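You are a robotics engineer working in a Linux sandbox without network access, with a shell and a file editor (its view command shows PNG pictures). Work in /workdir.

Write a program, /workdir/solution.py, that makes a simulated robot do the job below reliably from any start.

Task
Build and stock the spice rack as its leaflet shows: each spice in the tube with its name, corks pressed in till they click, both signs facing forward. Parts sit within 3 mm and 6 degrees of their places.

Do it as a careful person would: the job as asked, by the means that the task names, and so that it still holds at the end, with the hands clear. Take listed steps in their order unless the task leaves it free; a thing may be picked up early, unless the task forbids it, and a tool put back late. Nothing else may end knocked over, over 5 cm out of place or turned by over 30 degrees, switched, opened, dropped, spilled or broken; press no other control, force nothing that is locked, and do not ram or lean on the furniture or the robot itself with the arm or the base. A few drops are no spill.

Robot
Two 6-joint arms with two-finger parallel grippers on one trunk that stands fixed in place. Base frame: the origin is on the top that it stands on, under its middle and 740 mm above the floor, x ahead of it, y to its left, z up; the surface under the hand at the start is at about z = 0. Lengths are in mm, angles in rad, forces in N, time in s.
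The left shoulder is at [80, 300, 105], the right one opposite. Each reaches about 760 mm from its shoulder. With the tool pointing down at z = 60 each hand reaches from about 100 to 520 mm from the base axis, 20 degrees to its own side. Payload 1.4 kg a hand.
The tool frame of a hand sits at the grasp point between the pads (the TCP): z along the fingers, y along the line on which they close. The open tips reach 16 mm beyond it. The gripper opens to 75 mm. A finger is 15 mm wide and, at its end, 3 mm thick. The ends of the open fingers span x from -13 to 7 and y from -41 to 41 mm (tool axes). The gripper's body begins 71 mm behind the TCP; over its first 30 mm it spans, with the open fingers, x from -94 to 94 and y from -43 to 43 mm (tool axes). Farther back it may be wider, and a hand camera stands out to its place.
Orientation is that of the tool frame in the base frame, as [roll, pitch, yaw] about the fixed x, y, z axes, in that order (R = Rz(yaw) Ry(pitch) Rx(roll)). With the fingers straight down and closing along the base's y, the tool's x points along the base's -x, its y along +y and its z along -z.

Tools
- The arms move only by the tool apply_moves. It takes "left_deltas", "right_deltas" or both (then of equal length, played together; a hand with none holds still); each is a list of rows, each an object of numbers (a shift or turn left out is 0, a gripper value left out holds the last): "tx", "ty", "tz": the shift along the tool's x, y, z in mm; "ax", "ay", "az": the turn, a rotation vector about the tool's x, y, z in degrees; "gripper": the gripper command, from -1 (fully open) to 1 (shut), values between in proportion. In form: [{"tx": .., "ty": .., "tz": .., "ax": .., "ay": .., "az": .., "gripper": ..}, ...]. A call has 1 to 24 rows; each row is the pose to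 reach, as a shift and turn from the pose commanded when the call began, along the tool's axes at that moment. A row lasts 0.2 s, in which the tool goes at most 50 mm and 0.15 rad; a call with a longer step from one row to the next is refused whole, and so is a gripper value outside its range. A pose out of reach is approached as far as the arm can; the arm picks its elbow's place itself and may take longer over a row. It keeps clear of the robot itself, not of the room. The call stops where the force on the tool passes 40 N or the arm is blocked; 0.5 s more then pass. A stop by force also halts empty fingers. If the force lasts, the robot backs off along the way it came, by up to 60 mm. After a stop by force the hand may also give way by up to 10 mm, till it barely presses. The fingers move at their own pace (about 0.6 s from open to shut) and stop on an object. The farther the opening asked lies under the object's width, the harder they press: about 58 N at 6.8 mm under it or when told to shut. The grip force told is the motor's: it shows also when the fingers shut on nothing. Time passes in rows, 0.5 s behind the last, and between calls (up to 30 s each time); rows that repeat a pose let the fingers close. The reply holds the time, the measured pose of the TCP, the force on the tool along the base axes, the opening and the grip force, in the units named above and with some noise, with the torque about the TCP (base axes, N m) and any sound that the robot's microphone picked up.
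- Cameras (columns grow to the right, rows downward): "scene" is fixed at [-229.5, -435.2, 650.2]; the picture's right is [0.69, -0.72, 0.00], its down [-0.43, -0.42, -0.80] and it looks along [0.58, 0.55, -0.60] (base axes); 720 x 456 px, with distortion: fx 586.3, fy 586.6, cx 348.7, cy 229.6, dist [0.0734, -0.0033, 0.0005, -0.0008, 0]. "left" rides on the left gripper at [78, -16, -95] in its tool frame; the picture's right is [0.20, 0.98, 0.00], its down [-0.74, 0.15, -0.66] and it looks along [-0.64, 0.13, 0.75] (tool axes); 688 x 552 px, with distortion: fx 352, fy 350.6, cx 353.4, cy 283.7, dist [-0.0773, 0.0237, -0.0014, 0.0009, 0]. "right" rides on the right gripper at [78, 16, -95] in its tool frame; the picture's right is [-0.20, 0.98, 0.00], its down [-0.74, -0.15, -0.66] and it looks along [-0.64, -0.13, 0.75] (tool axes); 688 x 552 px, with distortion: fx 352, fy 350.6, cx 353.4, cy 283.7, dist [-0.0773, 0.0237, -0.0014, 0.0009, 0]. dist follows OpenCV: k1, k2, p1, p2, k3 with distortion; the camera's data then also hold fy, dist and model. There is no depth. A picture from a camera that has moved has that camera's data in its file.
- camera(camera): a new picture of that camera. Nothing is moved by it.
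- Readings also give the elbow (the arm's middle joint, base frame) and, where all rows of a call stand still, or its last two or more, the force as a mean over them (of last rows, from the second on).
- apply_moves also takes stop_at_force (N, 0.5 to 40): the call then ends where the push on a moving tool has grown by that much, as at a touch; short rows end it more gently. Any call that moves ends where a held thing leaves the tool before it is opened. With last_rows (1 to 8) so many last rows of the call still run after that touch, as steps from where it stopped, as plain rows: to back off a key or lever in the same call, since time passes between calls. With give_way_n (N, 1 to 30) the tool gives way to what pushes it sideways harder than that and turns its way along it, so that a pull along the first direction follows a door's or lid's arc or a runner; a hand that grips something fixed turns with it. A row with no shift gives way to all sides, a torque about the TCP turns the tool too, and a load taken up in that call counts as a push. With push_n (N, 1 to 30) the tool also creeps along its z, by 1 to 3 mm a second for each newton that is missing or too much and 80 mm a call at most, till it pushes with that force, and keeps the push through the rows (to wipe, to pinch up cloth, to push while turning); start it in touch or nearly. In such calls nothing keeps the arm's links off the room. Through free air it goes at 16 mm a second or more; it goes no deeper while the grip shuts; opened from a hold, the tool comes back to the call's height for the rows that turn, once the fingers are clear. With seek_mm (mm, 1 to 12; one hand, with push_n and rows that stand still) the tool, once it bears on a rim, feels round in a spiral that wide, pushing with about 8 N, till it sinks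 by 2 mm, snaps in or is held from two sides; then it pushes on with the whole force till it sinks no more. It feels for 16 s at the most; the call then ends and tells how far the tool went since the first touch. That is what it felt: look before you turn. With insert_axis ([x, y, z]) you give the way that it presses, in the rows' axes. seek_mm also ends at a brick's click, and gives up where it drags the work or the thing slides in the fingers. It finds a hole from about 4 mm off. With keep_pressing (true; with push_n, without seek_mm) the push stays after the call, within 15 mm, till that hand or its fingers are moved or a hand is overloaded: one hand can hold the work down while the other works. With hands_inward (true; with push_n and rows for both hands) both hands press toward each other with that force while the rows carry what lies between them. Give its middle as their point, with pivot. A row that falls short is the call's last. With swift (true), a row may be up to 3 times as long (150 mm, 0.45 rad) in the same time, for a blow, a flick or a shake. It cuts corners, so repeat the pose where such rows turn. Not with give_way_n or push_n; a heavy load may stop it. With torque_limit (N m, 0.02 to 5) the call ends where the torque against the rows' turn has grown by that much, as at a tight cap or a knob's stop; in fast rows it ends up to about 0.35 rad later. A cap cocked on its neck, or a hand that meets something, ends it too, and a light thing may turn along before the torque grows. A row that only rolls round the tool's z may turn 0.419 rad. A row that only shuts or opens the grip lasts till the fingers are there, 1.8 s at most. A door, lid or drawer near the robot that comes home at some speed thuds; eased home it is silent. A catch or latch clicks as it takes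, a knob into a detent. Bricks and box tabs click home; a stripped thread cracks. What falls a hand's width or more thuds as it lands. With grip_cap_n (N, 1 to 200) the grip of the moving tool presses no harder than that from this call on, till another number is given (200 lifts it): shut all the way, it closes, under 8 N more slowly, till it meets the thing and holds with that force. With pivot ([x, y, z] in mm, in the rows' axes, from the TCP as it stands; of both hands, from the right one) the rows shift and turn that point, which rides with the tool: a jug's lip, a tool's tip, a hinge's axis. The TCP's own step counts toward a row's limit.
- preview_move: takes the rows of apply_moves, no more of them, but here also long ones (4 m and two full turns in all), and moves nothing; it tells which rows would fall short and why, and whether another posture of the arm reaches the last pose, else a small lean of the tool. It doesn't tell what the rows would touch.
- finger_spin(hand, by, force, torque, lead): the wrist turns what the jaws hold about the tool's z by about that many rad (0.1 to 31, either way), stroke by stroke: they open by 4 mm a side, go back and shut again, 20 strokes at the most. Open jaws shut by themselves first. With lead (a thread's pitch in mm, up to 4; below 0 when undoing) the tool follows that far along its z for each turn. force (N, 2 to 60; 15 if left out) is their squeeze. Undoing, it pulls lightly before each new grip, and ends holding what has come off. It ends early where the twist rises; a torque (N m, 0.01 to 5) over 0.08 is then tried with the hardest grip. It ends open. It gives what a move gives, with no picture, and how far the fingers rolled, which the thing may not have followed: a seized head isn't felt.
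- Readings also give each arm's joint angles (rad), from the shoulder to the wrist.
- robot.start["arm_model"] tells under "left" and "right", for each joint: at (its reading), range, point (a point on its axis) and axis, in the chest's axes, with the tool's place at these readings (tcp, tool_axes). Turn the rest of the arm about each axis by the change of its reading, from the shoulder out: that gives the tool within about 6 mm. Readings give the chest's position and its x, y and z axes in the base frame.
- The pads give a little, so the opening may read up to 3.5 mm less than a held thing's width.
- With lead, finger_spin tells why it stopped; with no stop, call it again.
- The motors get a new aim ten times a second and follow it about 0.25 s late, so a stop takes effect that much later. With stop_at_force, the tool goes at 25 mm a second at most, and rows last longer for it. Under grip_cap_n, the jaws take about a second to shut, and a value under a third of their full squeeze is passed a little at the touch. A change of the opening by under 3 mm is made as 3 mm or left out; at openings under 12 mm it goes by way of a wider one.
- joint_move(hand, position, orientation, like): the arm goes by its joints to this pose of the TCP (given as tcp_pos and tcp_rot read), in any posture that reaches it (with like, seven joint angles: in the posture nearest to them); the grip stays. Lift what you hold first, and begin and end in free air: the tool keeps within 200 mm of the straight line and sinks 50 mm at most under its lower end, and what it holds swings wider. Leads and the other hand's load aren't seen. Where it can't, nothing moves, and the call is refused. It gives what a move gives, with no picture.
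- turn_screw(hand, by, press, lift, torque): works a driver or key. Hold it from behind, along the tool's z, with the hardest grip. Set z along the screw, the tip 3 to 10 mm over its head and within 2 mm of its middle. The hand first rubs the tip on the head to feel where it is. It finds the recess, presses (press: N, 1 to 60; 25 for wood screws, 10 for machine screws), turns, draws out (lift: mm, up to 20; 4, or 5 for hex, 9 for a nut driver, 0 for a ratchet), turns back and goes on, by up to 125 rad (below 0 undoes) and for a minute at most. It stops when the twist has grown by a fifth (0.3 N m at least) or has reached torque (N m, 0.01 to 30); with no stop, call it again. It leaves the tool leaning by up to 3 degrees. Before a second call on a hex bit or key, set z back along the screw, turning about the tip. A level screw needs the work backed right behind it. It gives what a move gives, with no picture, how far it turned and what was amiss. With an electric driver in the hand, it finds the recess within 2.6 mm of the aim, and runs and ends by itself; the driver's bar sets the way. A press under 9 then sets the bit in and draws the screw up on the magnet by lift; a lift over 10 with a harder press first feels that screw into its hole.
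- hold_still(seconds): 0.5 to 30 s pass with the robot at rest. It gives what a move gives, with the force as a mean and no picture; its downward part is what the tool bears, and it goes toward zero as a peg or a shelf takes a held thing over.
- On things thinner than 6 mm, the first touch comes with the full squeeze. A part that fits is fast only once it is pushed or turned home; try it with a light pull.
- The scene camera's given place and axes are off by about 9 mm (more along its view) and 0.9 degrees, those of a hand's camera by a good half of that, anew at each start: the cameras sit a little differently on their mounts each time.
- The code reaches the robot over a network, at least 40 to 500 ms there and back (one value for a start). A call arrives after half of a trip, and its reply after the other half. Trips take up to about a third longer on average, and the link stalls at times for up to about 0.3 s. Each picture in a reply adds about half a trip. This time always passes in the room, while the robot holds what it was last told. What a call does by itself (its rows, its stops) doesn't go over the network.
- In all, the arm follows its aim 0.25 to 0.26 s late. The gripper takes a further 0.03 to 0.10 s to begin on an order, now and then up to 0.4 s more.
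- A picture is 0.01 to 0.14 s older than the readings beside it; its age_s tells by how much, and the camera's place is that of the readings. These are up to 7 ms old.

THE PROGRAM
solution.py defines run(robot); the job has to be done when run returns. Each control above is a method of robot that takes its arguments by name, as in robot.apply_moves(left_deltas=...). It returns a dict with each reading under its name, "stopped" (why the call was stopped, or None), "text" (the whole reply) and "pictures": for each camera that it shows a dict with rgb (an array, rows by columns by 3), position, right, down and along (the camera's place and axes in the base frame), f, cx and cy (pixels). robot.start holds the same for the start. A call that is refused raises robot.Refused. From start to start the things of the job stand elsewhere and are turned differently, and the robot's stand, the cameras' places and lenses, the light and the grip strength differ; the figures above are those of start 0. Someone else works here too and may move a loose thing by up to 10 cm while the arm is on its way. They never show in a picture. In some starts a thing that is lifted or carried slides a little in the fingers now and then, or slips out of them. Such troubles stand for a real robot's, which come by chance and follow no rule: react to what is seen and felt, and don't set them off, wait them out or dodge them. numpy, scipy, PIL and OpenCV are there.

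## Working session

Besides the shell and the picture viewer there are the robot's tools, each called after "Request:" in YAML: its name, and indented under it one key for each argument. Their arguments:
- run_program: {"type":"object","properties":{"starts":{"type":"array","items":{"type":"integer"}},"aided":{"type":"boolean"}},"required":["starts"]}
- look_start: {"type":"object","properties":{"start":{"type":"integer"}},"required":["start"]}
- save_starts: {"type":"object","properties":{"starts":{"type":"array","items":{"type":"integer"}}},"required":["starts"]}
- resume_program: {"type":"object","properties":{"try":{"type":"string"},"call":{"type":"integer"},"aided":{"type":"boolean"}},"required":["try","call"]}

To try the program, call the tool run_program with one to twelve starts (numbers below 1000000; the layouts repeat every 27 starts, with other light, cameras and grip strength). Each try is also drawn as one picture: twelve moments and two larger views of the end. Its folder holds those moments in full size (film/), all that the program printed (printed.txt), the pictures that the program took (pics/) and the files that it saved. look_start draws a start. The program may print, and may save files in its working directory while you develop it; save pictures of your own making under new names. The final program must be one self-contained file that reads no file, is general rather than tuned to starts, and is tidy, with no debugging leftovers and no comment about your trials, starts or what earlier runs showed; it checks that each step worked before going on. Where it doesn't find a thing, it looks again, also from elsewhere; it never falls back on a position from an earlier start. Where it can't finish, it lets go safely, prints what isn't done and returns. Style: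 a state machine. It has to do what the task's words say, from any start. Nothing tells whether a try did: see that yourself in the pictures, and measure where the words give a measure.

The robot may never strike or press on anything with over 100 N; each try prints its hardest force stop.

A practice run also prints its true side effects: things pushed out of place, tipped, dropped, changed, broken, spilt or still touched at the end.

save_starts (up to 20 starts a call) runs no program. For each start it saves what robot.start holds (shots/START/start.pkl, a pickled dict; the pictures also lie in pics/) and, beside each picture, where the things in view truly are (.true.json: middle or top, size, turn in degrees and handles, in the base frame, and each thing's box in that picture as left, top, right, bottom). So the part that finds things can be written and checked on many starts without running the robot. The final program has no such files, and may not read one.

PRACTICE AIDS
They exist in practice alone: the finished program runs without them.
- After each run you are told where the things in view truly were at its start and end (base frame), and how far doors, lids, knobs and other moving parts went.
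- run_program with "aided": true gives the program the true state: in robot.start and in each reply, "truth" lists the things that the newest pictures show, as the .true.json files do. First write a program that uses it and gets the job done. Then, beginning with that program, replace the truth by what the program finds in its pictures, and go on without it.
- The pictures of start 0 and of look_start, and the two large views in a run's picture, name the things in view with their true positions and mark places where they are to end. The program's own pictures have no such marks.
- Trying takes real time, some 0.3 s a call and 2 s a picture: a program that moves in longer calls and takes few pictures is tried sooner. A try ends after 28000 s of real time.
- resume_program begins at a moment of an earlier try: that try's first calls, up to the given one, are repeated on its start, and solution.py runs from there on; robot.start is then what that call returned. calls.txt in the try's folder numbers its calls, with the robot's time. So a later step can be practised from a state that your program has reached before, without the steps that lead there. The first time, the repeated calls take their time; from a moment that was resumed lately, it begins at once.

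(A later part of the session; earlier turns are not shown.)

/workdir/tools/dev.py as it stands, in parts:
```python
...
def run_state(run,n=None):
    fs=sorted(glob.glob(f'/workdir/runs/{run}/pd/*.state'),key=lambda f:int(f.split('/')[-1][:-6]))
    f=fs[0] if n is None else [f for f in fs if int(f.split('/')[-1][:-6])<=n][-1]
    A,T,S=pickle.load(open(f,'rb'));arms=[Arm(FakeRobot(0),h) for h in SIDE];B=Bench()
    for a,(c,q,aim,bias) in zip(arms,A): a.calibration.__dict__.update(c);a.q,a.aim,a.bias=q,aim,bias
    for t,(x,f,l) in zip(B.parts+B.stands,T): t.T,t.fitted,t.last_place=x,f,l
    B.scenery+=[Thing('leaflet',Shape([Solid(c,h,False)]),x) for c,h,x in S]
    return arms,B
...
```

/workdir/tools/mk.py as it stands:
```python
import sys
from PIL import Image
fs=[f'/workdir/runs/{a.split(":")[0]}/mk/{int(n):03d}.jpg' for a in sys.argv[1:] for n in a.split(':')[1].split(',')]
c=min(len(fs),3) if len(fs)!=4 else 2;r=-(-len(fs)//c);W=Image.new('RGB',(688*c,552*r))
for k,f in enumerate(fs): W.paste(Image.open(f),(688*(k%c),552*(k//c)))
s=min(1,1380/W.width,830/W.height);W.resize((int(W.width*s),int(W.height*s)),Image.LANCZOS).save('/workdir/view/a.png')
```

```bash
cd /workdir; for f in $(grep -l "plan rack base" runs/*/trace.txt); do echo $f; grep -v -E "^    [a-z_:]+.* sup|   pic|follow lag" $f | awk '/plan rack base/{on=1} /plan (left|right) upright/{exit} on' | grep -E "plan|gap|STOP|TROUBLE|REACH|sink" | cut -c1-120 | head -24; done | head -90; ls runs/030_start127/mk | head -30 | tr '\n' ' '; sed -n '/^GRASP #75/,/^RECOVER #88/p' runs/030_start127/trace.txt; sed -n 76,92p runs/030_start127/calls.txt | cut -c1-200
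```

```text
runs/017_start46/trace.txt
   plan rack base l0(0.3,0.5)|l0(0.6,0.3) cpu46
REACH #72 t147 r185 rack base [387.3  82.2  -0. ]
   gap 28.8
   plan rack base l6(0.0,0.5)|l0(0.6,0.3) cpu46
   STOPPED 85 stopped in row 4 (left hand): the held thing left the tool; the commanded pose is now the measured one
  TROUBLE the left arm was stopped: stopped in row 4 (left hand): the held thing left the tool; the commanded pose is no
   gap 0.0
   plan rack base l0(0.3,0.5)|l0(0.6,0.3) cpu51
REACH #102 t238 r223 rack base [387.5  84.6  -0. ]
   gap 28.8
   plan rack base l6(0.0,0.5)|l0(0.6,0.3) cpu52
   sink -15 False [-2.4 -1.7  1.5 -0.2  0.3 -0.2] [0. 0.]
REACH #126 t317 r265 rack base [308.  516.    1.8]
   gap 28.1
   plan rack base l7(0.0,0.2) cpu53
   sink -15 False [-1.3  1.   1.   0.  -0.1 -0.1] [0. 0.]
runs/019_start46/trace.txt
   plan rack base l0(0.3,0.5)|l0(0.6,0.3) cpu53
REACH #72 t147 r282 rack base [387.2  81.9   0. ]
   gap 28.1
   plan rack base l7(0.0,0.5)|l0(0.6,0.3) cpu54
   sink -15 False [-1.  -0.9  2.9  0.  -0.2 -0. ] [0. 0.]
REACH #95 t252 r351 rack base [252.  516.    3.3]
   gap 27.4
   plan rack base l6(0.0,0.2) cpu55
  TROUBLE something is in the left arm's way
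   gap 23.8
   plan rack base l6(0.0,0.2)|l0(0.3,0.3) cpu57
   sink -15 False [ 0.2 -0.2  3.5  0.2 -0.  -0.3] [0. 0.]
REACH #128 t362 r437 rack base [224.  488.    3.9]
   gap 28.8
   plan rack base l6(0.0,0.2)|l0(0.3,0.3) cpu58
   sink -15 False [-1.7 -0.4  3.   0.2  0.3 -0.2] [0. 0.]
REACH #152 t437 r490 rack base [224.  488.    3.8]
   gap 27.7
   plan rack base l7(0.0,0.2)|l0(0.3,0.3) cpu60
   sink -15 False [-0.5  0.6  3.9  0.2 -0.  -0.5] [0. 0.]
REACH #175 t508 r552 rack base [224.  488.    4.4]
   gap 28.1
   plan rack base l7(0.0,0.2)|l0(0.3,0.3) cpu61
   sink -15 False [-1.6  0.1  3.7  0.2  0.  -0.2] [0. 0.]
runs/024_start73/trace.txt
   plan rack base l0(0.3,0.6)|l0(0.6,0.3) cpu47
REACH #72 t148 r337 rack base [387.   82.2  -0. ]
   gap 23.5
   plan rack base l1(0.0,0.5)|l0(0.6,0.3) cpu48
  TROUBLE something is in the left arm's way
   gap 23.5
   plan rack base l1(0.0,0.5)|l0(0.6,0.3) cpu48
  TROUBLE something is in the left arm's way
   gap 23.5
   plan rack base l3(0.0,5.1)|l8(1.2,0.3) cpu49
  TROUBLE something is in the left arm's way
   gap 23.5
   plan rack base l3(0.0,0.6)|l0(0.7,0.3) cpu50
  TROUBLE something is in the left arm's way
   gap 23.5
   plan rack base l3(0.0,0.5)|l0(0.6,0.3) cpu50
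   sink -15 False [-0.8 -0.3 -0.  -0.1 -0.2 -0.2] [0. 0.]
REACH #128 t358 r432 rack base [336.  460.    0.3]
   gap 27.8
   plan rack base l2(0.0,0.2) cpu51
   sink -15 False [ 0.6 -0.2  0.2 -0.3 -0.2 -0.4] [0. 0.]
runs/028_start100/trace.txt
   plan rack base l0(1.2,0.6)|l0(0.6,1.2) cpu55
REACH #72 t138 r362 rack base [387.5  83.   -0. ]
   gap 27.8
   plan rack base l7(0.0,0.5)|l0(0.6,1.2) cpu56
   sink -15 False [-1.4  0.3  0.7  0.1  0.2 -0.2] [0. 0.]
REACH #94 t238 r409 rack base [364. 516.   1.]
   gap 27.8
   plan rack base l7(0.0,1.2) cpu58
   sink -15 False [-0.5 -1.3  0.5 -0.4 -0.1 -0.1] [0. 0.]
runs/030_start127/trace.txt
   plan rack base l0(0.3,0.6)|l0(0.6,0.3) cpu55
REACH #72 t131 r388 rack base [387.7  82.3   0. ]
   gap 28.2
   plan rack base l7(0.0,0.5)|l0(0.6,0.3) cpu56
   STOPPED 88 stopped in row 7 (left hand): the held thing left the tool; the commanded pose is now the measured one
  TROUBLE the left arm didn't get through: stopped in row 7 (left hand): the held thing left the tool; the commanded pos
   gap 0.0
   plan rack base l0(0.5,0.6) cpu61
REACH #106 t229 r429 rack base [360.2 514.5  -0. ]
  TROUBLE the rack base isn't where it was
   plan rack base l0(0.7,0.5) cpu66
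REACH #123 t270 r450 rack base [395.  567.2  -0. ]
   gap 26.1
   plan rack base l6(0.0,0.5) cpu66
  TROUBLE something is in the left arm's way
075.jpg 079.jpg 084.jpg 086.jpg 109.jpg 127.jpg 133.jpg 138.jpg 141.jpg 149.jpg 161.jpg 167.jpg 171.jpg 173.jpg 184.jpg 190.jpg 196.jpg 198.jpg 210.jpg 216.jpg 221.jpg 223.jpg 249.jpg 255.jpg 261.jpg 264.jpg 268.jpg 273.jpg 276.jpg 280.jpg GRASP #75 t166 r395 rack base
   pic 79
    spot         sup 0.82 n 243 [-0.2  0.4  0.6 -0.   0.2  0. ] w1.5
   gap 28.2
   pic 84
    look_at_grip sup 0.85 n 243 [ 1.3  0.   3.5 -0.6  7.   0. ] w5
CARRY #84 t185 r403 rack base
REPLAN #84 t185 r403 rack base
   plan rack base l7(0.0,0.5)|l0(0.6,0.3) cpu56
CARRY #84 t185 r404 rack base
SET_DOWN #85 t192 r407 rack base
   pic 86
    look_at_grip sup 0.85 n 254 [ 0.9 -0.3  3.  -2.2 -3.1  0.2] w5
   STOPPED 88 stopped in row 7 (left hand): the held thing left the tool; the commanded pose is now the measured one
  TROUBLE the left arm didn't get through: stopped in row 7 (left hand): the held thing left the tool; the commanded pose is now the measured one
RECOVER #88 t199 r412 rack base
76 168.3 s apply_moves
77 170.3 s apply_moves
78 175.8 s apply_moves
79 175.9 s camera
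80 181.5 s apply_moves
81 182.5 s apply_moves
82 183.5 s apply_moves
83 185.3 s apply_moves
84 185.4 s camera
85 192.0 s apply_moves
86 192.1 s camera
87 197.8 s apply_moves
88 199.8 s apply_moves
89 200.7 s joint_move
90 201.5 s apply_moves
91 202.5 s apply_moves
92 203.9 s apply_moves
```

```bash
cd /workdir; cat lib/80_plan.py
```

```text
# ---------------------------------------------------------------------------------------------
# Planning
# ---------------------------------------------------------------------------------------------

ROOMY = 25.0
LINK_RADIUS = 38.0
HOVER = 7.0
CRUISE = 150.0
RELEASE_PLAY = 6.0
LOOSE_GAP = 14.0
AWKWARD = 9.0
PARKING_SWING = 50.0
JOINT_LEVER = np.array([450, 400, 400, 300, 300, 150])


@functools.cache
def fixtures():
    """The feet of the arms and the post between them."""
    feet = [Thing("arm foot", Shape([cylinder(90, 0, 150), box(72, 200, 0, 20)]), pose(None, shoulder(hand) * [1, 1, 0]))
            for hand in SIDE]
    return (*feet, Thing("post", Shape([cylinder(124, 0, 55), cylinder(80, 0, 400)]), pose(None, -12 * X)))


def parking(hand):
    return inverse(hand, polar_pose(hand, PARKING_SWING * SIDE[hand], 220, 260, 35))


@functools.cache
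def other_arm(hand):
    """The room that the other arm takes up while it is parked."""
    frame = pose(rot_z(-PARKING_SWING * SIDE[hand] * DEG), shoulder(hand) * [1, -1, 0])
    return Thing("parked arm", Shape([box(530, 140, 150, 560, 65)]), frame)


def clearance(points, things, limit=ROOMY):
    """How near the points come to the things, up to a limit."""
    low, high = points.min(0), points.max(0)
    for thing in things:
        middle = thing.middle()
        if math.dist(middle, np.minimum(np.maximum(middle, low), high)) < thing.shape.radius + limit:
            limit = min(limit, thing.shape.distance((points - thing.T[:3, 3]) @ thing.T[:3, :3]).min())
    return limit


class Posture:
    """Where an arm's hand, its links and its load are at given joint angles."""

    def __init__(self, arm, q, gap, load=None):
        self.q = q
        self.T = arm.calibration.tool(q)
        self.hand = apply(self.T, hand_cloud(arm.hand, round(gap)))
        self.points = self.hand if load is None else np.vstack([self.hand, apply(self.T, load)])
        self.lowest = self.points[:, 2].min()
        self.berth = berth(arm.hand, q, gap, load)
        self.neighbour = other_arm(arm.hand)
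        frames = links(arm.hand, q + arm.calibration.offsets)
        start, elbow, wrist = (frame[:3, 3] + arm.calibration.shift for frame in frames[1:4])
        motor = apply(frames[4], [[0, 0, 0], [-30, 0, 0], [-58, 0, 0]]) + arm.calibration.shift
        self.bones = np.vstack([np.linspace(start, elbow, 9)[4:], np.linspace(elbow, wrist, 9), motor])

    def clearance(self, things):
        """How near they come to the things and to the table, which the fingertips may nearly touch."""
        things = (*things, self.neighbour)
        tips = self.lowest + 8 * (self.lowest > -3)
        table = min(tips, self.hand[2 * len(FINGER_PIECES[0]):, 2].min(), self.bones[:, 2].min() - LINK_RADIUS)
        return min(clearance(self.points, things), clearance(self.bones, things, ROOMY + LINK_RADIUS) - LINK_RADIUS, table)

    def near_body(self):
        body = (*fixtures(), self.neighbour)
        return clearance(self.points, body, 40) < 40 or clearance(self.bones, body, 70) < 70


def elbow_room(q):
    """How far the joints are from their ends, and the elbow from being stretched."""
    return min(joint_room(q), q[2] - 0.45)


def count_near(q, others):
    return sum(np.abs(q - other).max() < 5 * DEG for other in others)


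def stroke_cost(arm, A, B, gap, things):
    """How awkward it is for the hand to go straight from one pose to another; without bound if it can't."""
    ends = []
    for P in (A, B):
        q = inverse(arm.hand, P)
        q = None if q is None or elbow_room(q) < -4 * DEG else arm.calibration.angles(P)
        if q is None or elbow_room(q) < 1.5 * DEG or count_near(q, arm.barred):
            return math.inf
        ends.append(q)
    clear, near = ROOMY, math.inf
    for q in np.linspace(*ends, 2 + int(norm(B[:3, 3] - A[:3, 3]) / 25)):
        posture = Posture(arm, q, gap)
        clear, near = min(clear, posture.clearance(things)), min(near, posture.berth)
        if clear < 1.5 or near < -4:
            return math.inf
    return (3 * math.exp(-min(map(elbow_room, ends)) / (3 * DEG)) + 2 * max(0.0, 1.0 - ends[0][2])
            + 0.3 * np.abs(ends[0][4:]).sum() + 8 * math.exp(-clear / 5) + 12 * math.exp(-near / 9)
            + 5 * sum(count_near(q, arm.shunned) for q in ends))


@dataclass
class Hold:
    """An arm with a grip on a part at a pose.

    The part comes and goes by rise, leaning by lean at the top; the empty hand comes and goes by way of back.
    nudge and cant put the part a little off the pose, in its own frame, while it is feeling for its seat.
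    """
    arm: Arm
    grip: Grip
    T: np.ndarray
    rise: float
    lean: float = 0.0
    back: np.ndarray = None
    cost: float = math.inf
    nudge: tuple = (0.0, 0.0, 0.0)
    cant: float = 0.0

    def tool(self, height=0.0):
        """The tool's pose while the part is so high over its place."""
        R = rot_x(self.lean * max(height, 0) / self.rise) @ rot_y(self.cant)
        return shifted(self.T @ pose(R, self.nudge), height * Z) @ self.grip.tool

    def part_pose(self):
        """Where the held part is now."""
        return self.arm.T @ inv(self.grip.tool)

    def height(self):
        """How high the held part is over its place."""
        return self.part_pose()[2, 3] - self.T[2, 3]

    def foot(self):
        """The foot of the held part, in tool axes."""
        return inv(self.grip.tool)[:3, 3]

    def outside(self):
        return shifted(self.tool(), self.back)

    def best_cant(self, most):
        """The greatest cant up to so much, either way, that the arm has room for."""
        def merit(cant):
            ends = [self.arm.calibration.angles(replace(self, cant=cant).tool(height)) for height in (5, self.rise)]
            return -math.inf if any(q is None for q in ends) else abs(cant) + min(*map(elbow_room, ends), 3 * DEG)

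        return max(most * np.array([1, -1, 0.6, -0.6, 0.3, -0.3]), key=merit)

    def allowed(self, other_parked):
        """Whether the robot agrees to those of its poses that lie near its own body."""
        poses = (self.tool(), self.tool(self.rise), self.outside())
        postures = [Posture(self.arm, self.arm.angles(T), self.grip.opening) for T in poses]
        return all(self.arm.can_reach(p.q, other_parked) for p in postures if p.berth < 50 or p.near_body())

    def rate(self, opening, things):
        """Chooses the empty hand's way and sets the cost."""
        tool = self.tool()
        lift = stroke_cost(self.arm, tool, self.tool(self.rise), self.grip.width, things) + abs(self.lean) / (4 * DEG)
        for n, way in enumerate(self.grip.exits):
            back = tool[:3, :3] @ way
            if self.cost > lift + 0.5 * n and back[2] > -5:
                cost = max(lift, stroke_cost(self.arm, tool, shifted(tool, back), opening, things)) + 0.2 * n
                if cost < self.cost:
                    self.cost, self.back = cost, back


class Site:
    """A pose at which a part is taken or, given a rise, left. It knows the best hold for each arm and grip."""

    def __init__(self, part, T, things, rise=None):
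        self.T, self.things = T, things
        self.placing = rise is not None
        self.rise = rise if self.placing else self.way_out(part.shape)
        self.poses, self.leans = part.kind.alike(T), part.kind.leans
        self.holds = {}

    def way_out(self, shape):
        """How far a part has to be lifted to be free of what is around it."""
        heights = range(20, 130, 6)
        return next((h for h in heights if clearance(apply(self.T, shape.cloud) + h * Z, self.things) > 6), heights[0])

    def usable(self, pairs):
        return pairs

    def hold(self, arm, grip):
        if (arm, grip) not in self.holds:
            holds = [Hold(arm, grip, T, self.rise, lean) for T in self.poses for lean in self.leans]
            for hold in holds:
                hold.rate(grip.width + 2 * RELEASE_PLAY if self.placing else grip.opening, self.things)
            self.holds[arm, grip] = min(holds, key=lambda hold: hold.cost)
        return self.holds[arm, grip]


class InHand:
    """Stands in for the site of a part that is held already."""

    def __init__(self, hold):
        self.held = replace(hold, cost=0.0)

    def usable(self, pairs):
        """The present arm and grip, if they belong with these."""
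        arm, grip = self.held.arm, self.held.grip
        belongs = any(other is arm and alike.tool[:3, 1] @ grip.tool[:3, 1] > 0.5 for other, alike in pairs)
        return [(arm, grip)] if belongs else []

    def hold(self, *_):
        return self.held


@dataclass
class Leg:
    """One trip of a part in one grip."""
    pick: Hold
    place: Hold
    cost: float


def best_leg(start, end, pairs):
    """The best of the arms and grips to go from one site to another, or None."""
    best = None
    for arm, grip in sorted(start.usable(pairs), key=lambda pair: pair[1].cost):
        bound = best.cost if best else math.inf
        cost = grip.cost
        for site in (start, end):
            if cost < bound:
                cost += site.hold(arm, grip).cost
        if cost < bound:
            best = Leg(start.hold(arm, grip), end.hold(arm, grip), cost)
    return best


def stations(part, things, away_from=()):
    """Free sites on the table where a part can be put down; first those with room, and away from some points."""
    rng = np.random.default_rng(0)
    rests = part.kind.rests or (STANDING,)
    found = []
    for x, y in grid(range(140, 420, 28), range(-380, 620, 28)):
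        T = pose(rot_z(rng.uniform(0, 2 * math.pi)), (x, y, 0)) @ rests[rng.integers(len(rests))]
        luck = rng.uniform(0, 25)
        if 170 < min(math.dist((x, y), shoulder(hand)[:2]) for hand in SIDE) < 420:
            room = clearance(apply(T, part.shape.cloud), things, 60)
            apart = min([250] + [math.dist((x, y), point[:2]) for point in away_from])
            if room > 14:
                found.append((room + luck + 0.4 * apart, T))
    return [Site(part, T, things, 20) for _, T in sorted(found, key=lambda f: -f[0])[:90]]


def grip_families(arms, kind):
    """Sets of arms and grips that can follow one another. A part that can't stand alone stays between the fingers."""
    if kind.rests:
        return [list(itertools.product(arms, kind.grips))]
    return [[(arm, grip) for grip in kind.grips if side * grip.tool[1, 1] > 0] for arm in arms for side in (-1, 1)]


def regrip_way(old, new, things):
    """Joint angles that take loosened fingers from one hold on a standing sign to another; or None."""
    way = []
    for share in np.linspace(0, 1, 13)[1:]:
        tool = between(old.grip.tool, new.grip.tool, share)
        while palm_clearance(old.grip.shape, tool) < 8:
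            tool = tool @ pose(None, -2 * Z)
        T = old.T @ tool
        if old.grip.shape.distance(apply(tool, 8 * Z)) > 0 or stroke_cost(old.arm, T, T, LOOSE_GAP, things) == math.inf:
            return None
        way.append(old.arm.angles(T))
    return way


def trip_cost(legs):
    return sum(leg.cost for leg in legs) + sum(2 if stands_upright(leg.pick.T) else 5 for leg in legs[1:])


def plan_trip(arms, part, start, end, things):
    """The legs that take a part from one site to another, by way of the table if need be; or None."""
    direct = best_leg(start, end, list(itertools.product(arms, part.kind.grips)))
    if direct and direct.cost < AWKWARD:
        return [direct]

    def joined(*legs):
        fine = all(legs) and (part.kind.rests or all(regrip_way(a.place, b.pick, things) for a, b in zip(legs, legs[1:])))
        return [list(legs)] if fine else []

    trips = joined(direct)
    spots = stations(part, things)
    for pairs in grip_families(arms, part.kind):
        firsts, lasts = ([pair for pair in site.usable(pairs) if site.hold(*pair).cost < math.inf] for site in (start, end))
        reached, leading = [], []
        for n, station in enumerate(spots if firsts and lasts else ()):
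            first, last = best_leg(start, station, firsts), best_leg(station, end, lasts)
            reached += [(first, station)] if first else []
            leading += [(last, station)] if last else []
            trips += joined(first, last)
            if trips and n >= max(10, 8 * min(map(trip_cost, trips)) - 70):
                break
        for (first, one), (last, other) in itertools.product(reached[:6], leading[:6]) if not trips else ():
            trips += joined(first, best_leg(one, other, pairs), last)
    return min(trips, key=trip_cost, default=None)


def plan_aside(arms, part, start, things, away_from):
    """The one leg that puts a part down somewhere on the table, as a list; or None."""
    pairs = [pair for pair in start.usable(list(itertools.product(arms, part.kind.grips))) if start.hold(*pair).cost < math.inf]
    legs = (best_leg(start, station, pairs) for station in stations(part, things, away_from))
    legs = list(itertools.islice(filter(None, legs), 4))
    return [min(legs, key=lambda leg: leg.cost + 3 * (not stands_upright(leg.place.T)))] if legs else None


def raised(arm, q):
    """Joint angles at which the hand is higher than at q, nearer to its arm and leaning more."""
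    T = arm.calibration.tool(q)
    out = rot_z(q[0]) @ X
    for step in grid([25, 60, 110, 170], [-60, 0, 22, 45, 100], [0, 14, 35]):
        yield arm.calibration.angles(drawn_back(T, out, *step))
    for back in (15, 35, 60, 100):
        yield arm.calibration.angles(T @ pose(None, -back * Z))


def scattered(arm, q):
    """Joint angles at which the hand is anywhere near where it is at q, but no lower."""
    T, rng = arm.calibration.tool(q), np.random.default_rng(len(arm.shunned))
    for reach in np.linspace(8, 120, 60):
        shift, turning = reach * rng.uniform((-1, -1, 0), 1), reach / 300 * rng.uniform(-1, 1, 3)
        yield arm.calibration.angles(pose(turn(turning) @ T[:3, :3], T[:3, 3] + shift))


def overhead(arm, a, b):
    """Joint angles high over the table on the way from a to b."""
    for share, out, height, tilt in grid([0, 0.5, 1], [220, 300], [220, 300], [30, 55]):
        q = (a + share * (b - a)) / DEG
        yield arm.calibration.angles(polar_pose(arm.hand, q[0], out, height, tilt, q[5]))


def route(arm, goal, things, load=None):
    """Joint angles to go through, ending at the goal; or None. The way is as high and as roomy as can be had."""
    ends = [Posture(arm, q, arm.gap, load) for q in (arm.q, goal)]
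    tight = [end.clearance(things) for end in ends]

    def free(q, room, floor, slope):
        """Near its ends, the way may be as tight as they are."""
        posture = Posture(arm, q, arm.gap, load)
        near = 30
        for end, end_room in zip(ends, tight):
            away = posture.T[:3, 3] - end.T[:3, 3]
            room = min(room, end_room - 2 + 0.15 * norm(away))
            floor = min(floor, end.lowest - 4 + slope * norm(away[:2]))
            near = min(near, end.berth - 2 + 0.15 * norm(away))
        return posture.lowest >= floor and posture.berth >= near and posture.clearance(things) >= room

    def length(a, b):
        return np.abs(b - a) @ JOINT_LEVER

    def open_between(a, b, *needs):
        n = math.ceil(length(a, b) / 25)
        return all(free(a + (b - a) * k / n, *needs) for k in sorted(range(1, n), key=lambda k: k % 4))

    vias = [*raised(arm, arm.q), *raised(arm, goal), *overhead(arm, arm.q, goal)]
    for needs in ((20, CRUISE, 1.5), (9, CRUISE, 1.5), (20, 115, 0.4), (20, 0, 0), (9, 0, 0), (4, 0, 0)):
        if needs[0] < 9:
            vias += [*scattered(arm, arm.q), *scattered(arm, goal)]
        nodes = [arm.q, goal] + [q for q in vias if q is not None and elbow_room(q) > 2 * DEG and free(q, *needs)]
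        queue, done = [(0.0, 0.0, [0])], set()
        for _ in range(500):
            while queue and queue[0][2][-1] in done:
                heapq.heappop(queue)
            if not queue:
                break
            _, cost, way = heapq.heappop(queue)
            here = nodes[way[-1]]
            if len(way) > 1 and not open_between(nodes[way[-2]], here, *needs):
                continue
            if way[-1] == 1:
                return [nodes[n] for n in way[1:]]
            done.add(way[-1])
            for n, there in enumerate(nodes):
                so_far = cost + length(here, there) + 60
                heapq.heappush(queue, (so_far + 1.3 * length(there, goal) + 60 * (n != 1), so_far, way + [n]))
    return None


@functools.cache
def lookouts(hand):
    """Joint angles from which an arm can look down on the table."""
    tried = np.random.default_rng(0).uniform((-105, 150, 170, 0, -110, -35), (105, 540, 330, 70, 110, 35), (2000, 6))
    found = (inverse(hand, polar_pose(hand, *numbers)) for numbers in tried)
    return [q for q in found if q is not None and elbow_room(q) > 5 * DEG]


def view_worth(picture, points, things=()):
    """How well a picture shows each point, from 0 to 1."""
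    near = np.clip(1.8 - norm(points - picture.T[:3, 3]) / 330, 0, 1)
    central = np.clip(3 - 2.7 * np.abs(picture.project(points) / picture.centre - 1).max(-1), 0.3, 1)
    return in_sight(picture, points, things) * near * central


def choose_lookouts(arms, points, weights, things, count, load=None):
    """Arms and joint angles from which the weighted points are best seen, in a handy order."""
    options = [(arm, q) for arm in arms for q in lookouts(arm.hand)]
    worth = np.array([view_worth(arm.view(q), points) for arm, q in options])
    checked, chosen = set(), []
    while len(chosen) < count and (gain := worth @ weights).max() > 0:
        n = gain.argmax()
        arm, q = options[n]
        if n in checked:
            chosen.append((arm, q))
            weights = weights * (1 - 0.5 * worth[n])
            worth[n] = 0
        else:
            checked.add(n)
            posture = Posture(arm, q, arm.gap, load)
            free = posture.lowest > CRUISE and posture.berth > 50 and posture.clearance(things) >= ROOMY
            worth[n] = view_worth(arm.view(q), points, things) if free else 0
    return sorted(chosen, key=lambda option: (option[0].hand, option[1][0]))
```

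```bash
cd /workdir; python tools/mk.py 030_start127:79,84,86,138,221,223 ; ls runs/030_start127/film | head -20; cat lib/70_arm.py
```

```text
00_0s.png
01_55s.png
02_115s.png
03_227s.png
04_364s.png
05_562s.png
06_875s.png
07_1082s.png
08_1342s.png
09_1658s.png
10_2049s.png
11_2449s.png

# ---------------------------------------------------------------------------------------------
# An arm
# ---------------------------------------------------------------------------------------------

MOST_ROWS = 24
SHAKE = np.array([0.6, 1, -1, 0.7, -0.7, 0.6]) * DEG


class Trouble(Exception):
    """A step didn't work."""


class Stopped(Trouble):
    """The robot ended a move early."""


def floats(values):
    return [float(v) for v in values]


def drawn_back(T, out, up, back, lean):
    """A tool pose that is higher, farther back from the direction out and leaning more (in degrees)."""
    return pose(turn(np.cross(out, Z) * lean * DEG) @ T[:3, :3], T[:3, 3] + up * Z - back * out)


class Arm:
    """Moves an arm to true poses. q holds its joint readings and aim the joint angles that it was last told.

    barred lists the joint angles that it can't take, and shunned those at which the present part gave trouble.
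    """

    def __init__(self, robot, hand):
        self.robot, self.hand = robot, hand
        self.heard = ""
        self.note(robot.start)
        self.aim = self.q
        self.bias = np.zeros(6)
        self.anchored = False
        self.barred, self.shunned = [], []
        self.calibration = Calibration(hand, np.eye(4))
        self.last_picture = None

    def note(self, reply):
        R = Rotation.from_euler("xyz", reply[f"{self.hand}_tcp_rot"]).as_matrix()
        self.q = inverse(self.hand, pose(R, reply[f"{self.hand}_tcp_pos"]))
        self.gap = reply[f"{self.hand}_finger_gap"]
        self.heard += str(reply.get("heard", ""))
        return reply

    def flange(self, q):
        return links(self.hand, q)[-1]

    @property
    def T(self):
        return self.calibration.tool(self.q)

    def angles(self, T):
        q = self.calibration.angles(T)
        if q is None:
            raise Trouble(f"a pose is out of the {self.hand} arm's reach")
        return q

    def anchor(self):
        """Tells the arm to stay where it is, so that its command is known exactly."""
        T, aim = self.flange(self.q), self.q
        side = -SIDE[self.hand]
        like = np.insert(self.q * [side, 1, 1, 1, side, side] + [0, 0, 0, 0, math.pi / 2, 0], 2, 0)
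        with contextlib.suppress(self.robot.Refused):
            reply = self.note(self.robot.joint_move(hand=self.hand, position=floats(T[:3, 3]), like=floats(like),
                                                    orientation=floats(Rotation.from_matrix(T[:3, :3]).as_euler("xyz"))))
            self.aim, self.anchored = aim, not reply["stopped"]

    def rows(self, aims):
        back = inv(self.flange(self.aim))
        steps = (untwist(back @ self.flange(q)) / [1, 1, 1, DEG, DEG, DEG] for q in aims)
        return [dict(zip(("tx", "ty", "tz", "ax", "ay", "az"), floats(step))) for step in steps]

    def can_reach(self, q, other_parked):
        """Asks whether the arm may go to these joint angles with the other arm parked, and bars them if not."""
        answer = self.robot.preview_move(**{f"{self.hand}_deltas": self.rows(np.linspace(self.aim, q, 7)[1:])})["text"]
        refused = "no clear posture" in answer and (other_parked or "other arm" not in answer)
        if refused:
            self.barred.append(q)
        return not refused

    def play(self, aims, grip=None, **options):
        """Plays one row for each set of joint angles."""
        aims = np.clip(aims, JOINT_LOW, JOINT_HIGH)
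        for first in range(0, len(aims), MOST_ROWS):
            some = aims[first:first + MOST_ROWS]
            rows = self.rows(some)
            if grip is not None:
                rows[0]["gripper"] = float(grip)
            reply = self.note(self.robot.apply_moves(**{f"{self.hand}_deltas": rows}, **options))
            self.aim = some[-1]
            fell_short = "short by" in reply["text"]
            if fell_short:
                self.barred.append(self.q)
                self.shunned.append(aims[-1])
            if fell_short or reply["stopped"]:
                self.aim, self.anchored = self.q, False
                raise Stopped(f"the {self.hand} arm didn't get through: {reply['stopped'] or 'it fell short'}")

    def follow(self, way, pace=0.8):
        """Goes through joint angles, starting and ending gently."""
        way = np.array([self.aim, *(q + self.bias for q in way)])
        fine = np.vstack([way[:1]] + [np.linspace(a, b, 9)[1:] for a, b in zip(way, way[1:])])
        steps = [untwist(inv(self.flange(a)) @ self.flange(b)) for a, b in zip(fine, fine[1:])]
        along = np.r_[0, np.cumsum([max(norm(s[:3]) / 45, norm(s[3:]) / 0.135, 1e-6) for s in steps])] / pace
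        n = math.ceil(along[-1]) + 2
        speed = np.minimum(1, np.minimum(np.arange(n) + 1, n - np.arange(n)) / 3)
        marks = np.cumsum(speed) / speed.sum() * along[-1]
        self.play(np.array([np.interp(marks, along, joint) for joint in fine.T]).T)

    def slide(self, T, pace=0.2):
        """Goes along the straight line to a pose."""
        here = self.calibration.tool(self.aim - self.bias)
        count = 2 + int(norm(T[:3, 3] - here[:3, 3]) / 15)
        self.follow([self.angles(between(here, T, (k + 1) / count)) for k in range(count)], pace)

    def ease(self, T, rows=8, shake=1.2, force=ORIGIN, point=ORIGIN):
        """Goes straight to a pose in so many rows, with a fading shake that frees the joints from their friction.

        With a force, the aims lie as far beyond the pose as makes a point on the tool press with that force.
        """
        end = self.angles(T) + self.bias + force @ jacobian(self.hand, self.q, point) / STIFFNESS
        rows = max(rows, math.ceil(np.abs(end - self.aim).max() / (2.5 * DEG)))
        if rows > 18:
            raise Trouble(f"the {self.hand} arm is too far from where it should be")
        aims = np.linspace(self.aim, end, rows + 1)[1:]
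        shake *= np.clip(berth(self.hand, end, self.gap) / 25 - 0.2, 0, 1)
        k = np.arange(MOST_ROWS)
        self.play(aims[np.minimum(k, rows - 1)] + (shake * (-1) ** k * (1 - k / k[-1]))[:, None] * SHAKE)

    def settle(self, T, point=ORIGIN, tolerance=0.5):
        """Brings a point on the tool to where T has it, in free air, and learns the arm's bias on the way."""
        def miss():
            return norm((apply(T, point) - apply(self.T, point)) * [1, 1, 0.5])

        for attempt in range(3):
            if miss() < tolerance and (attempt or norm(untwist(inv(T) @ self.T)[3:]) < 0.4 * DEG):
                return
            if attempt:
                self.bias = np.clip(self.bias + 0.6 * (self.aim - self.q - self.bias), -1.5 * DEG, 1.5 * DEG)
            self.ease(T)
        if miss() > 4:
            self.shunned.append(self.q)
            self.bias = np.zeros(6)
            raise Trouble(f"something is in the {self.hand} arm's way")

    def wait(self):
        self.play([self.aim] * 2)

    def open_to(self, gap):
        self.play([self.aim], grip=1 - 2 * gap / OPEN)

    def shut(self, squeeze):
        self.play([self.aim], grip=1, grip_cap_n=squeeze)
        self.wait()

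    def snapshot(self):
        return self.robot.camera(camera=self.hand)["pictures"][self.hand]

    def picture(self):
        self.last_picture = Picture(self.snapshot(), self.calibration, self.gap)
        self.q = self.last_picture.q
        return self.last_picture

    def view(self, q):
        """A stand-in for the picture that the camera would take at these joint angles."""
        self.last_picture.clear_mask()
        view = copy.copy(self.last_picture)
        view.T = self.calibration.camera(q)
        return view

    def rise(self):
        """Goes up and back from where it starts, leaning as its wrist requires."""
        T, out = self.T, rot_z(self.q[0]) @ X
        steps = ((20, 0, 1), (45, 0, 6), (70, 8, 12), (95, 25, 18), (110, 45, 22))
        self.follow([self.angles(drawn_back(T, out, *step)) for step in steps], 0.6)

    def find_camera(self):
        """Finds where the camera sits on the hand, from the fingers at several openings. Returns the fit's support."""
        shots = []
        for gap in (OPEN, OPEN / 2, OPEN / 10):
            self.open_to(gap)
            shots.append((self.snapshot(), self.gap, inv(self.flange(self.q))))
        told = twist(np.mean([untwist(back @ told_pose(data)) for data, _, back in shots], 0))
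        self.calibration = Calibration(self.hand, told)
        return fit_mount(self.calibration, [Picture(data, self.calibration, gap) for data, gap, _ in shots])
```

View /workdir/view/a.png

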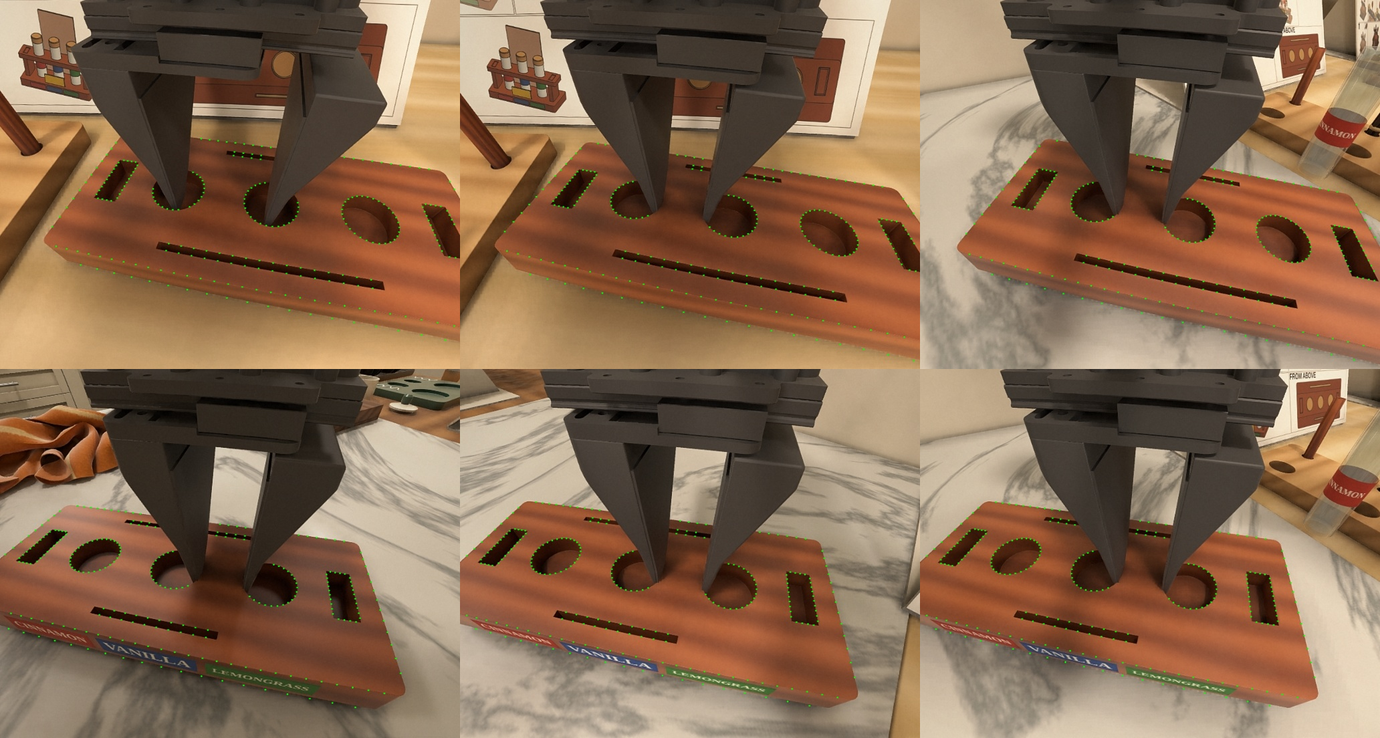

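View /workdir/runs/030_start127/film.png

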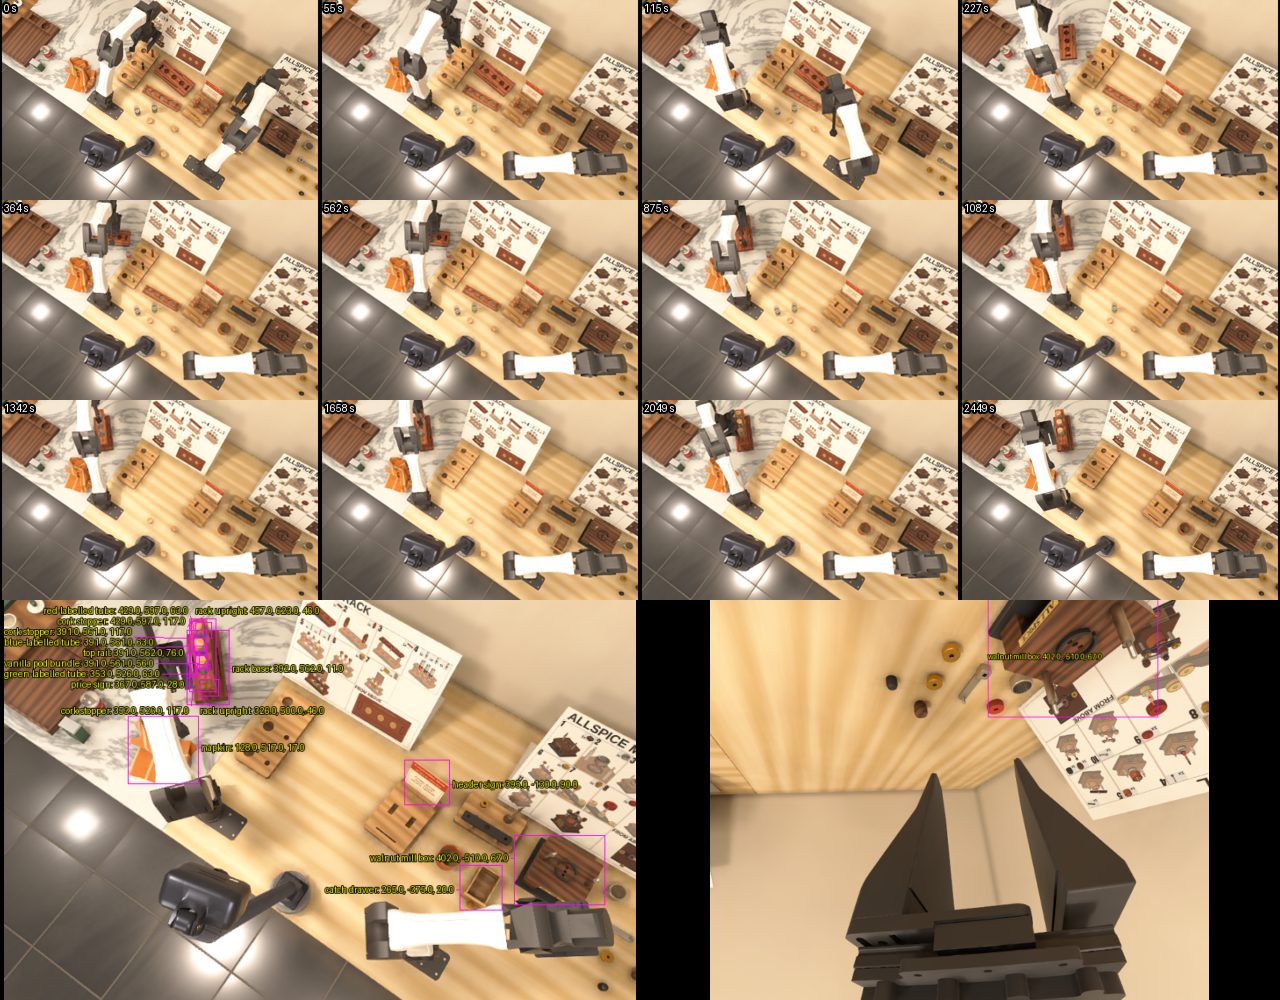

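```bash
cd /workdir; sed -n 1,80p tools/dev.py | cut -c1-200; cat > /tmp/a.py <<'EOF'
from dev import *
import glob
print(sorted(glob.glob('runs/030_start127/pd/*.state'))[:3])
arms,B=run_state('030_start127',72)[:2] if 0 else (None,None)
EOF
tools/py /tmp/a.py; cat lib/30_shapes.py | sed -n 75,149p
```

```text
import sys,pickle,glob,time,warnings,os
sys.path.insert(0,'/workdir/tools')
from lib_all import *
import lib_all
from PIL import Image
from mont import mont
np.set_printoptions(precision=2,suppress=True,linewidth=170)
def load(run): return pickle.load(open(f'/workdir/runs/{run}/log.pkl','rb'))
def tcp(r,h): return pose(Rotation.from_euler('xyz',r[h+'_tcp_rot']).as_matrix(), r[h+'_tcp_pos'])
def shots(run):
    out=[];last=None
    for tag,r in load(run):
        if 'left_tcp_pos' in r: last=r
        for c,p in r['pictures'].items(): out.append((c,p,last,r))
    return out
def truth(run):
    d={}
    for tag,r in load(run):
        for t in r.get('truth',[]) or []: d[(t['name'],tuple(t['centre']))]=t
    return list(d.values())
RUNS=sorted((r.split('/')[-1] for r in glob.glob('/workdir/runs/006_*')),key=lambda r:int(r.split('start')[1]))
def calibrated(run,verbose=False):
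    S=shots(run);cal={}
    f=f'/workdir/runs/{run}/cal.pkl'
    if os.path.exists(f) and not verbose:
        cal,b,Ts=pickle.load(open(f,'rb'))
        b.pictures=[Picture(s[1],cal[s[0]],s[2][s[0]+'_finger_gap']) for s in S[9:] if s[0]!='scene']
        for p,T in zip(b.pictures,Ts): p.T=T
        return cal,b
    for h in SIDE:
        M=[untwist(inv(tcp(s[2],h))@told_pose(s[1])) for s in S if s[0]==h];cal[h]=Calibration(h,twist(np.mean(M,0)))
        t=time.time();sup=fit_mount(cal[h],[Picture(s[1],cal[h],s[2][h+'_finger_gap']) for s in S[3:9] if s[0]==h])
        if verbose>1: print(run,h,'%.2f %.1fs'%(sup,time.time()-t),untwist(inv(cal[h].told_mount)@cal[h].mount)*[1,1,1,57.3,57.3,57.3])
    P=[Picture(s[1],cal[s[0]],s[2][s[0]+'_finger_gap']) for s in S[9:] if s[0]!='scene']
    t=time.time();b=Bundle(P);t1=time.time();b.solve((30,20,10,6,3,2,1,.7));b.mark_table();b.solve((3,1.5,.7))
    from types import SimpleNamespace as NS
    flats=[]
    for name,shape in (('rack base',BASE),('top rail',RAIL)):
        T=true_pose([t for t in things(run) if t['name']==name][0]);sp=np.array([5,5,3,.5*DEG,.5*DEG,1*DEG])
        V=[view_of(p,shape,T,sp) for p in P];V=[v for v in V if len(v[1])>100];x=search_edges(V,6,(8,4,4),200)*sp
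        flats.append(NS(shape=shape,T=slid(T,x[[0,1,5]])))
    b.solve((3,3,2,2,1.5,1,1,.7,.7,.7),flats)
    if verbose:
        pts=b.points[b.sure()];tb=pts[(abs(pts[:,2])<7)&(pts[:,1]>330)]
        print('  %.1f+%.1fs'%(t1-t,time.time()-t1),len(b.points),len(pts),'inl %.2f'%(b.miss<1).mean(),'min/pic',np.sort(np.bincount(b.seen_in,b.miss<1))[:3],'nudge %.2f'%b.x[30:].std(),'table',len(tb
        for k in (0,1): print('    ',(b.x[15*k:15*k+15]*ARM_SPREAD*([57.3]*6+[1]*6+[57.3]*3)).round(1))
    b.pictures=None;pickle.dump((cal,b,[p.T for p in P]),open(f,'wb'));b.pictures=P
    return cal,b
LAY=pickle.load(open('/workdir/view/layouts.pkl','rb'))
def things(run):
    d={}
    for t in LAY[int(run.split('start')[1])%27]+truth(run):
        if 'size' in t: d[(t['name'],tuple(t['centre']))]=t
    return list(d.values())
def virtual(p,c,size,n=400):
    z=unit(c-p.T[:3,3]);x=unit(np.cross(z,Z));y=np.cross(z,x)
    g=np.linspace(-size,size,n);P=c+g[None,:,None]*x+g[:,None,None]*y
    uv=p.project(P).astype(np.float32);im=cv2.remap(p.rgb,uv[...,0],uv[...,1],cv2.INTER_CUBIC)
    def to(Q):
        d=Q-p.T[:3,3];d=d/(d@z)[...,None]*norm(c-p.T[:3,3]);return np.stack([d@x,d@y],-1)/size*(n-1)/2+(n-1)/2
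    return im,to
def true_pose(t):
    return pose(rot_z(t['yaw']*DEG),[t['centre'][0],t['centre'][1],t['foot_top_z'][0]])
def view_of(p,shape,T,spread):
    e=shape.outline(apply(inv(T),p.T[:3,3]));e=e[p.shows(p.project(apply(T,e[:,:3])))]
    C=inv(p.T)@T
    return p,e,lambda x:C@twist(x*spread)
def draw(im,uv,col=(0,255,0),k=1):
    for u,v in uv: cv2.circle(im,(int(round(((u+.5)*k-.5)*16)),int(round(((v+.5)*k-.5)*16))),12,col,-1,cv2.LINE_AA,4)
def ang(r,h='left'):
    q=np.array(r[h+'_joint angles']);sg=-SIDE[h];return np.array([sg*q[0],q[1],q[3],q[4],sg*(q[5]-math.pi/2),sg*q[6]])
def rectify(p,F,ext,res):
    xs=np.arange(ext[0],ext[1],res);ys=np.arange(ext[3],ext[2],-res);P=apply(F,np.stack([*np.meshgrid(xs,ys),np.zeros((len(ys),len(xs)))],-1))
    uv=p.project(P).astype(np.float32);im=cv2.remap(p.rgb,uv[...,0],uv[...,1],cv2.INTER_CUBIC).astype(np.float32);im[~p.shows(uv)]=np.nan;return im
def ruled(im,ext,res,step=10):
    im=np.nan_to_num(im).astype(np.uint8).copy()
    for x in np.arange(np.ceil(ext[0]/step)*step,ext[1],step):
        u=int(round((x-ext[0])/res));cv2.putText(im,'%d'%x,(u-8,12),0,0.35,(0,0,255))
        for y in np.arange(np.ceil(ext[2]/step)*step,ext[3],step):
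            v=int(round((ext[3]-y)/res));cv2.circle(im,(u,v),1,(0,255,255),-1)
['runs/030_start127/pd/072.state', 'runs/030_start127/pd/093.state', 'runs/030_start127/pd/106.state']

    def __init__(self, solids, edges=(), skin=None, screens=None):
        self.solids = solids
        self.screens = screens or solids
        self.edges = np.vstack([np.zeros((0, 6)), *edges])
        self.cloud = np.vstack([s.surface() for s in solids])
        self.skin = self.cloud if skin is None else np.vstack(skin)[:, :3]
        self.height = self.cloud[:, 2].max()
        self.middle = (self.cloud.min(0) + self.cloud.max(0)) / 2
        self.radius = norm(self.cloud - self.middle).max()
        self.round = solids[0].round

    def blocks(self, eye, points, margin):
        return np.any([s.blocks(eye, points, margin) for s in self.solids], 0)

    def hides(self, eye, points):
        return np.any([s.blocks(eye, points, 0.3) for s in self.screens], 0)

    def distance(self, points):
        return np.min([s.distance(points) for s in self.solids], 0)

    def outline(self, eye):
        """The edge samples that can be seen from the eye."""
        rows = [self.edges]
        for s in self.solids[:1] if self.round else ():
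            turn_away = math.acos(min(1.0, s.half[0] / max(norm(eye[:2]), 1e-6)))
            for a in math.atan2(eye[1], eye[0]) + np.array([-turn_away, turn_away]):
                p = s.centre + s.half[0] * np.array([math.cos(a), math.sin(a), 0])
                rows.append(line(p - s.half[2] * Z, p + s.half[2] * Z, 3.0))
        rows = np.vstack(rows)
        return rows[~self.blocks(eye, rows[:, :3], -0.25)]


MORTISE_X = 90.0
SOCKET_X = (-52.0, 0.0, 52.0)
SLOT_Y = 35.0
BAND = (36.5, 58.3)
HEADLINE_Z = 127.6

BASE = Shape([box(216, 92, 0, 22)],
             [rectangle(0, 0, 22, 216, 92, 6, 6), rectangle(0, 0, 0, 216, 92, 6, 10)]
             + [rectangle(x, 0, 22, 13, 31, 1, 3) for x in (-MORTISE_X, MORTISE_X)]
             + [circle(x, 0, 22, 14.5) for x in SOCKET_X]
             + [line((-half, y + side, 22), (half, y + side, 22), 6)
                for half, y in ((49, SLOT_Y), (29, -SLOT_Y)) for side in (-1.8, 1.8)])
RAIL = Shape([box(216, 48, 0, 12)],
             [rectangle(0, 0, 12, 216, 48, 6, 6), rectangle(0, 0, 0, 216, 48, 6, 10)]
             + [rectangle(x, 0, 12, 13, 31, 1, 3) for x in (-MORTISE_X, MORTISE_X)]
             + [circle(x, 0, 12, 15) for x in SOCKET_X])
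UPRIGHT = Shape([box(12, 46, 11, 59), box(11.6, 30, 0, 70)],
                [posts(12, 46, 12, 58, 3), posts(12, 30, 60, 69, 3), posts(12, 30, 2, 10, 3), rectangle(0, 0, 70, 11, 29, 1, 2.5),
                 rectangle(0, 0, 1, 11, 29, 1, 2.5), rectangle(0, 0, 11, 12, 46, 0, 3)]
                + [line((-6, y, 59), (6, y, 59), 2.5) for y in (-23, 23)]
                + [line((x, 16 * s, 59), (x, 23 * s, 59), 2.5) for x in (-6, 6) for s in (-1, 1)])
TUBE = Shape([cylinder(28, 1.5, 105), cylinder(24, 0, 1.5)],
             [circle(0, 0, z, 14.1, 1.5) for z in BAND] + [circle(0, 0, z, 14) for z in (1.5, 105)] + [circle(0, 0, 105.3, 12)],
             [circle(0, 0, z, 14.1) for z in (39.5, 41.5, 53.5, 55.5)], [cylinder(28, *BAND)])
CORK = Shape([cylinder(29.8, 10.5, 23.4), cylinder(20, 0, 10.5), cylinder(26.6, 23.4, 25)],
             [circle(0, 0, z, radius, 1.7) for z, radius in ((25, 13.55), (23.4, 15), (10.5, 14.7), (0, 10))],
             [circle(0, 0, z, 15) for z in (15, 20)] + [circle(0, 0, 25, 8)])
BARK, STALK, PODS = (Shape([cylinder(2 * radius, 0, length)],
                           [circle(0, 0, z, radius, 2) for z in (0, length)] + [circle(0, 0, z, 5.8, 2) for z in ties],
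                           [circle(0, 0, z, radius) for z in (28, 34, 40, 46, 52, 72, 77)])
                     for radius, length, ties in ((6, 80, ()), (6, 84, ()), (5.3, 84, (18.5, 21.5, 60.5, 63.5))))
HEADER = Shape([box(100, 3, 0, 170)],
               [posts(100, 3, 0, 170, 6), rectangle(0, 0, 0, 100, 3), rectangle(0, 0, 170, 100, 3, 0, 2.5),
                line((-50, -1.5, HEADLINE_Z), (50, -1.5, HEADLINE_Z), 2)])
HEADER_HALO = Shape([box(108, 12, 40, 174)])
PRICE = Shape([box(60, 3, 0, 36)], [posts(60, 3, 0, 36, 2.5)] + [rectangle(0, 0, z, 60, 3, 0, 3) for z in (0, 36)])
CARD_STAND = Shape([box(120, 180, 0, 18), box(106, 16, 18, 40, y=69)],
                   [rectangle(0, 0, 18, 120, 180, 9, 5), rectangle(0, 0, 0, 120, 180, 9, 8)])
FILLING_STAND = Shape([box(112, 250, 0, 18)],
                      [rectangle(0, 0, 18, 112, 250, 9, 6), rectangle(0, 0, 0, 112, 250, 9, 10)]
                      + [circle(-30, y, 18, 14.5) for y in (-90, 0, 90)])
```

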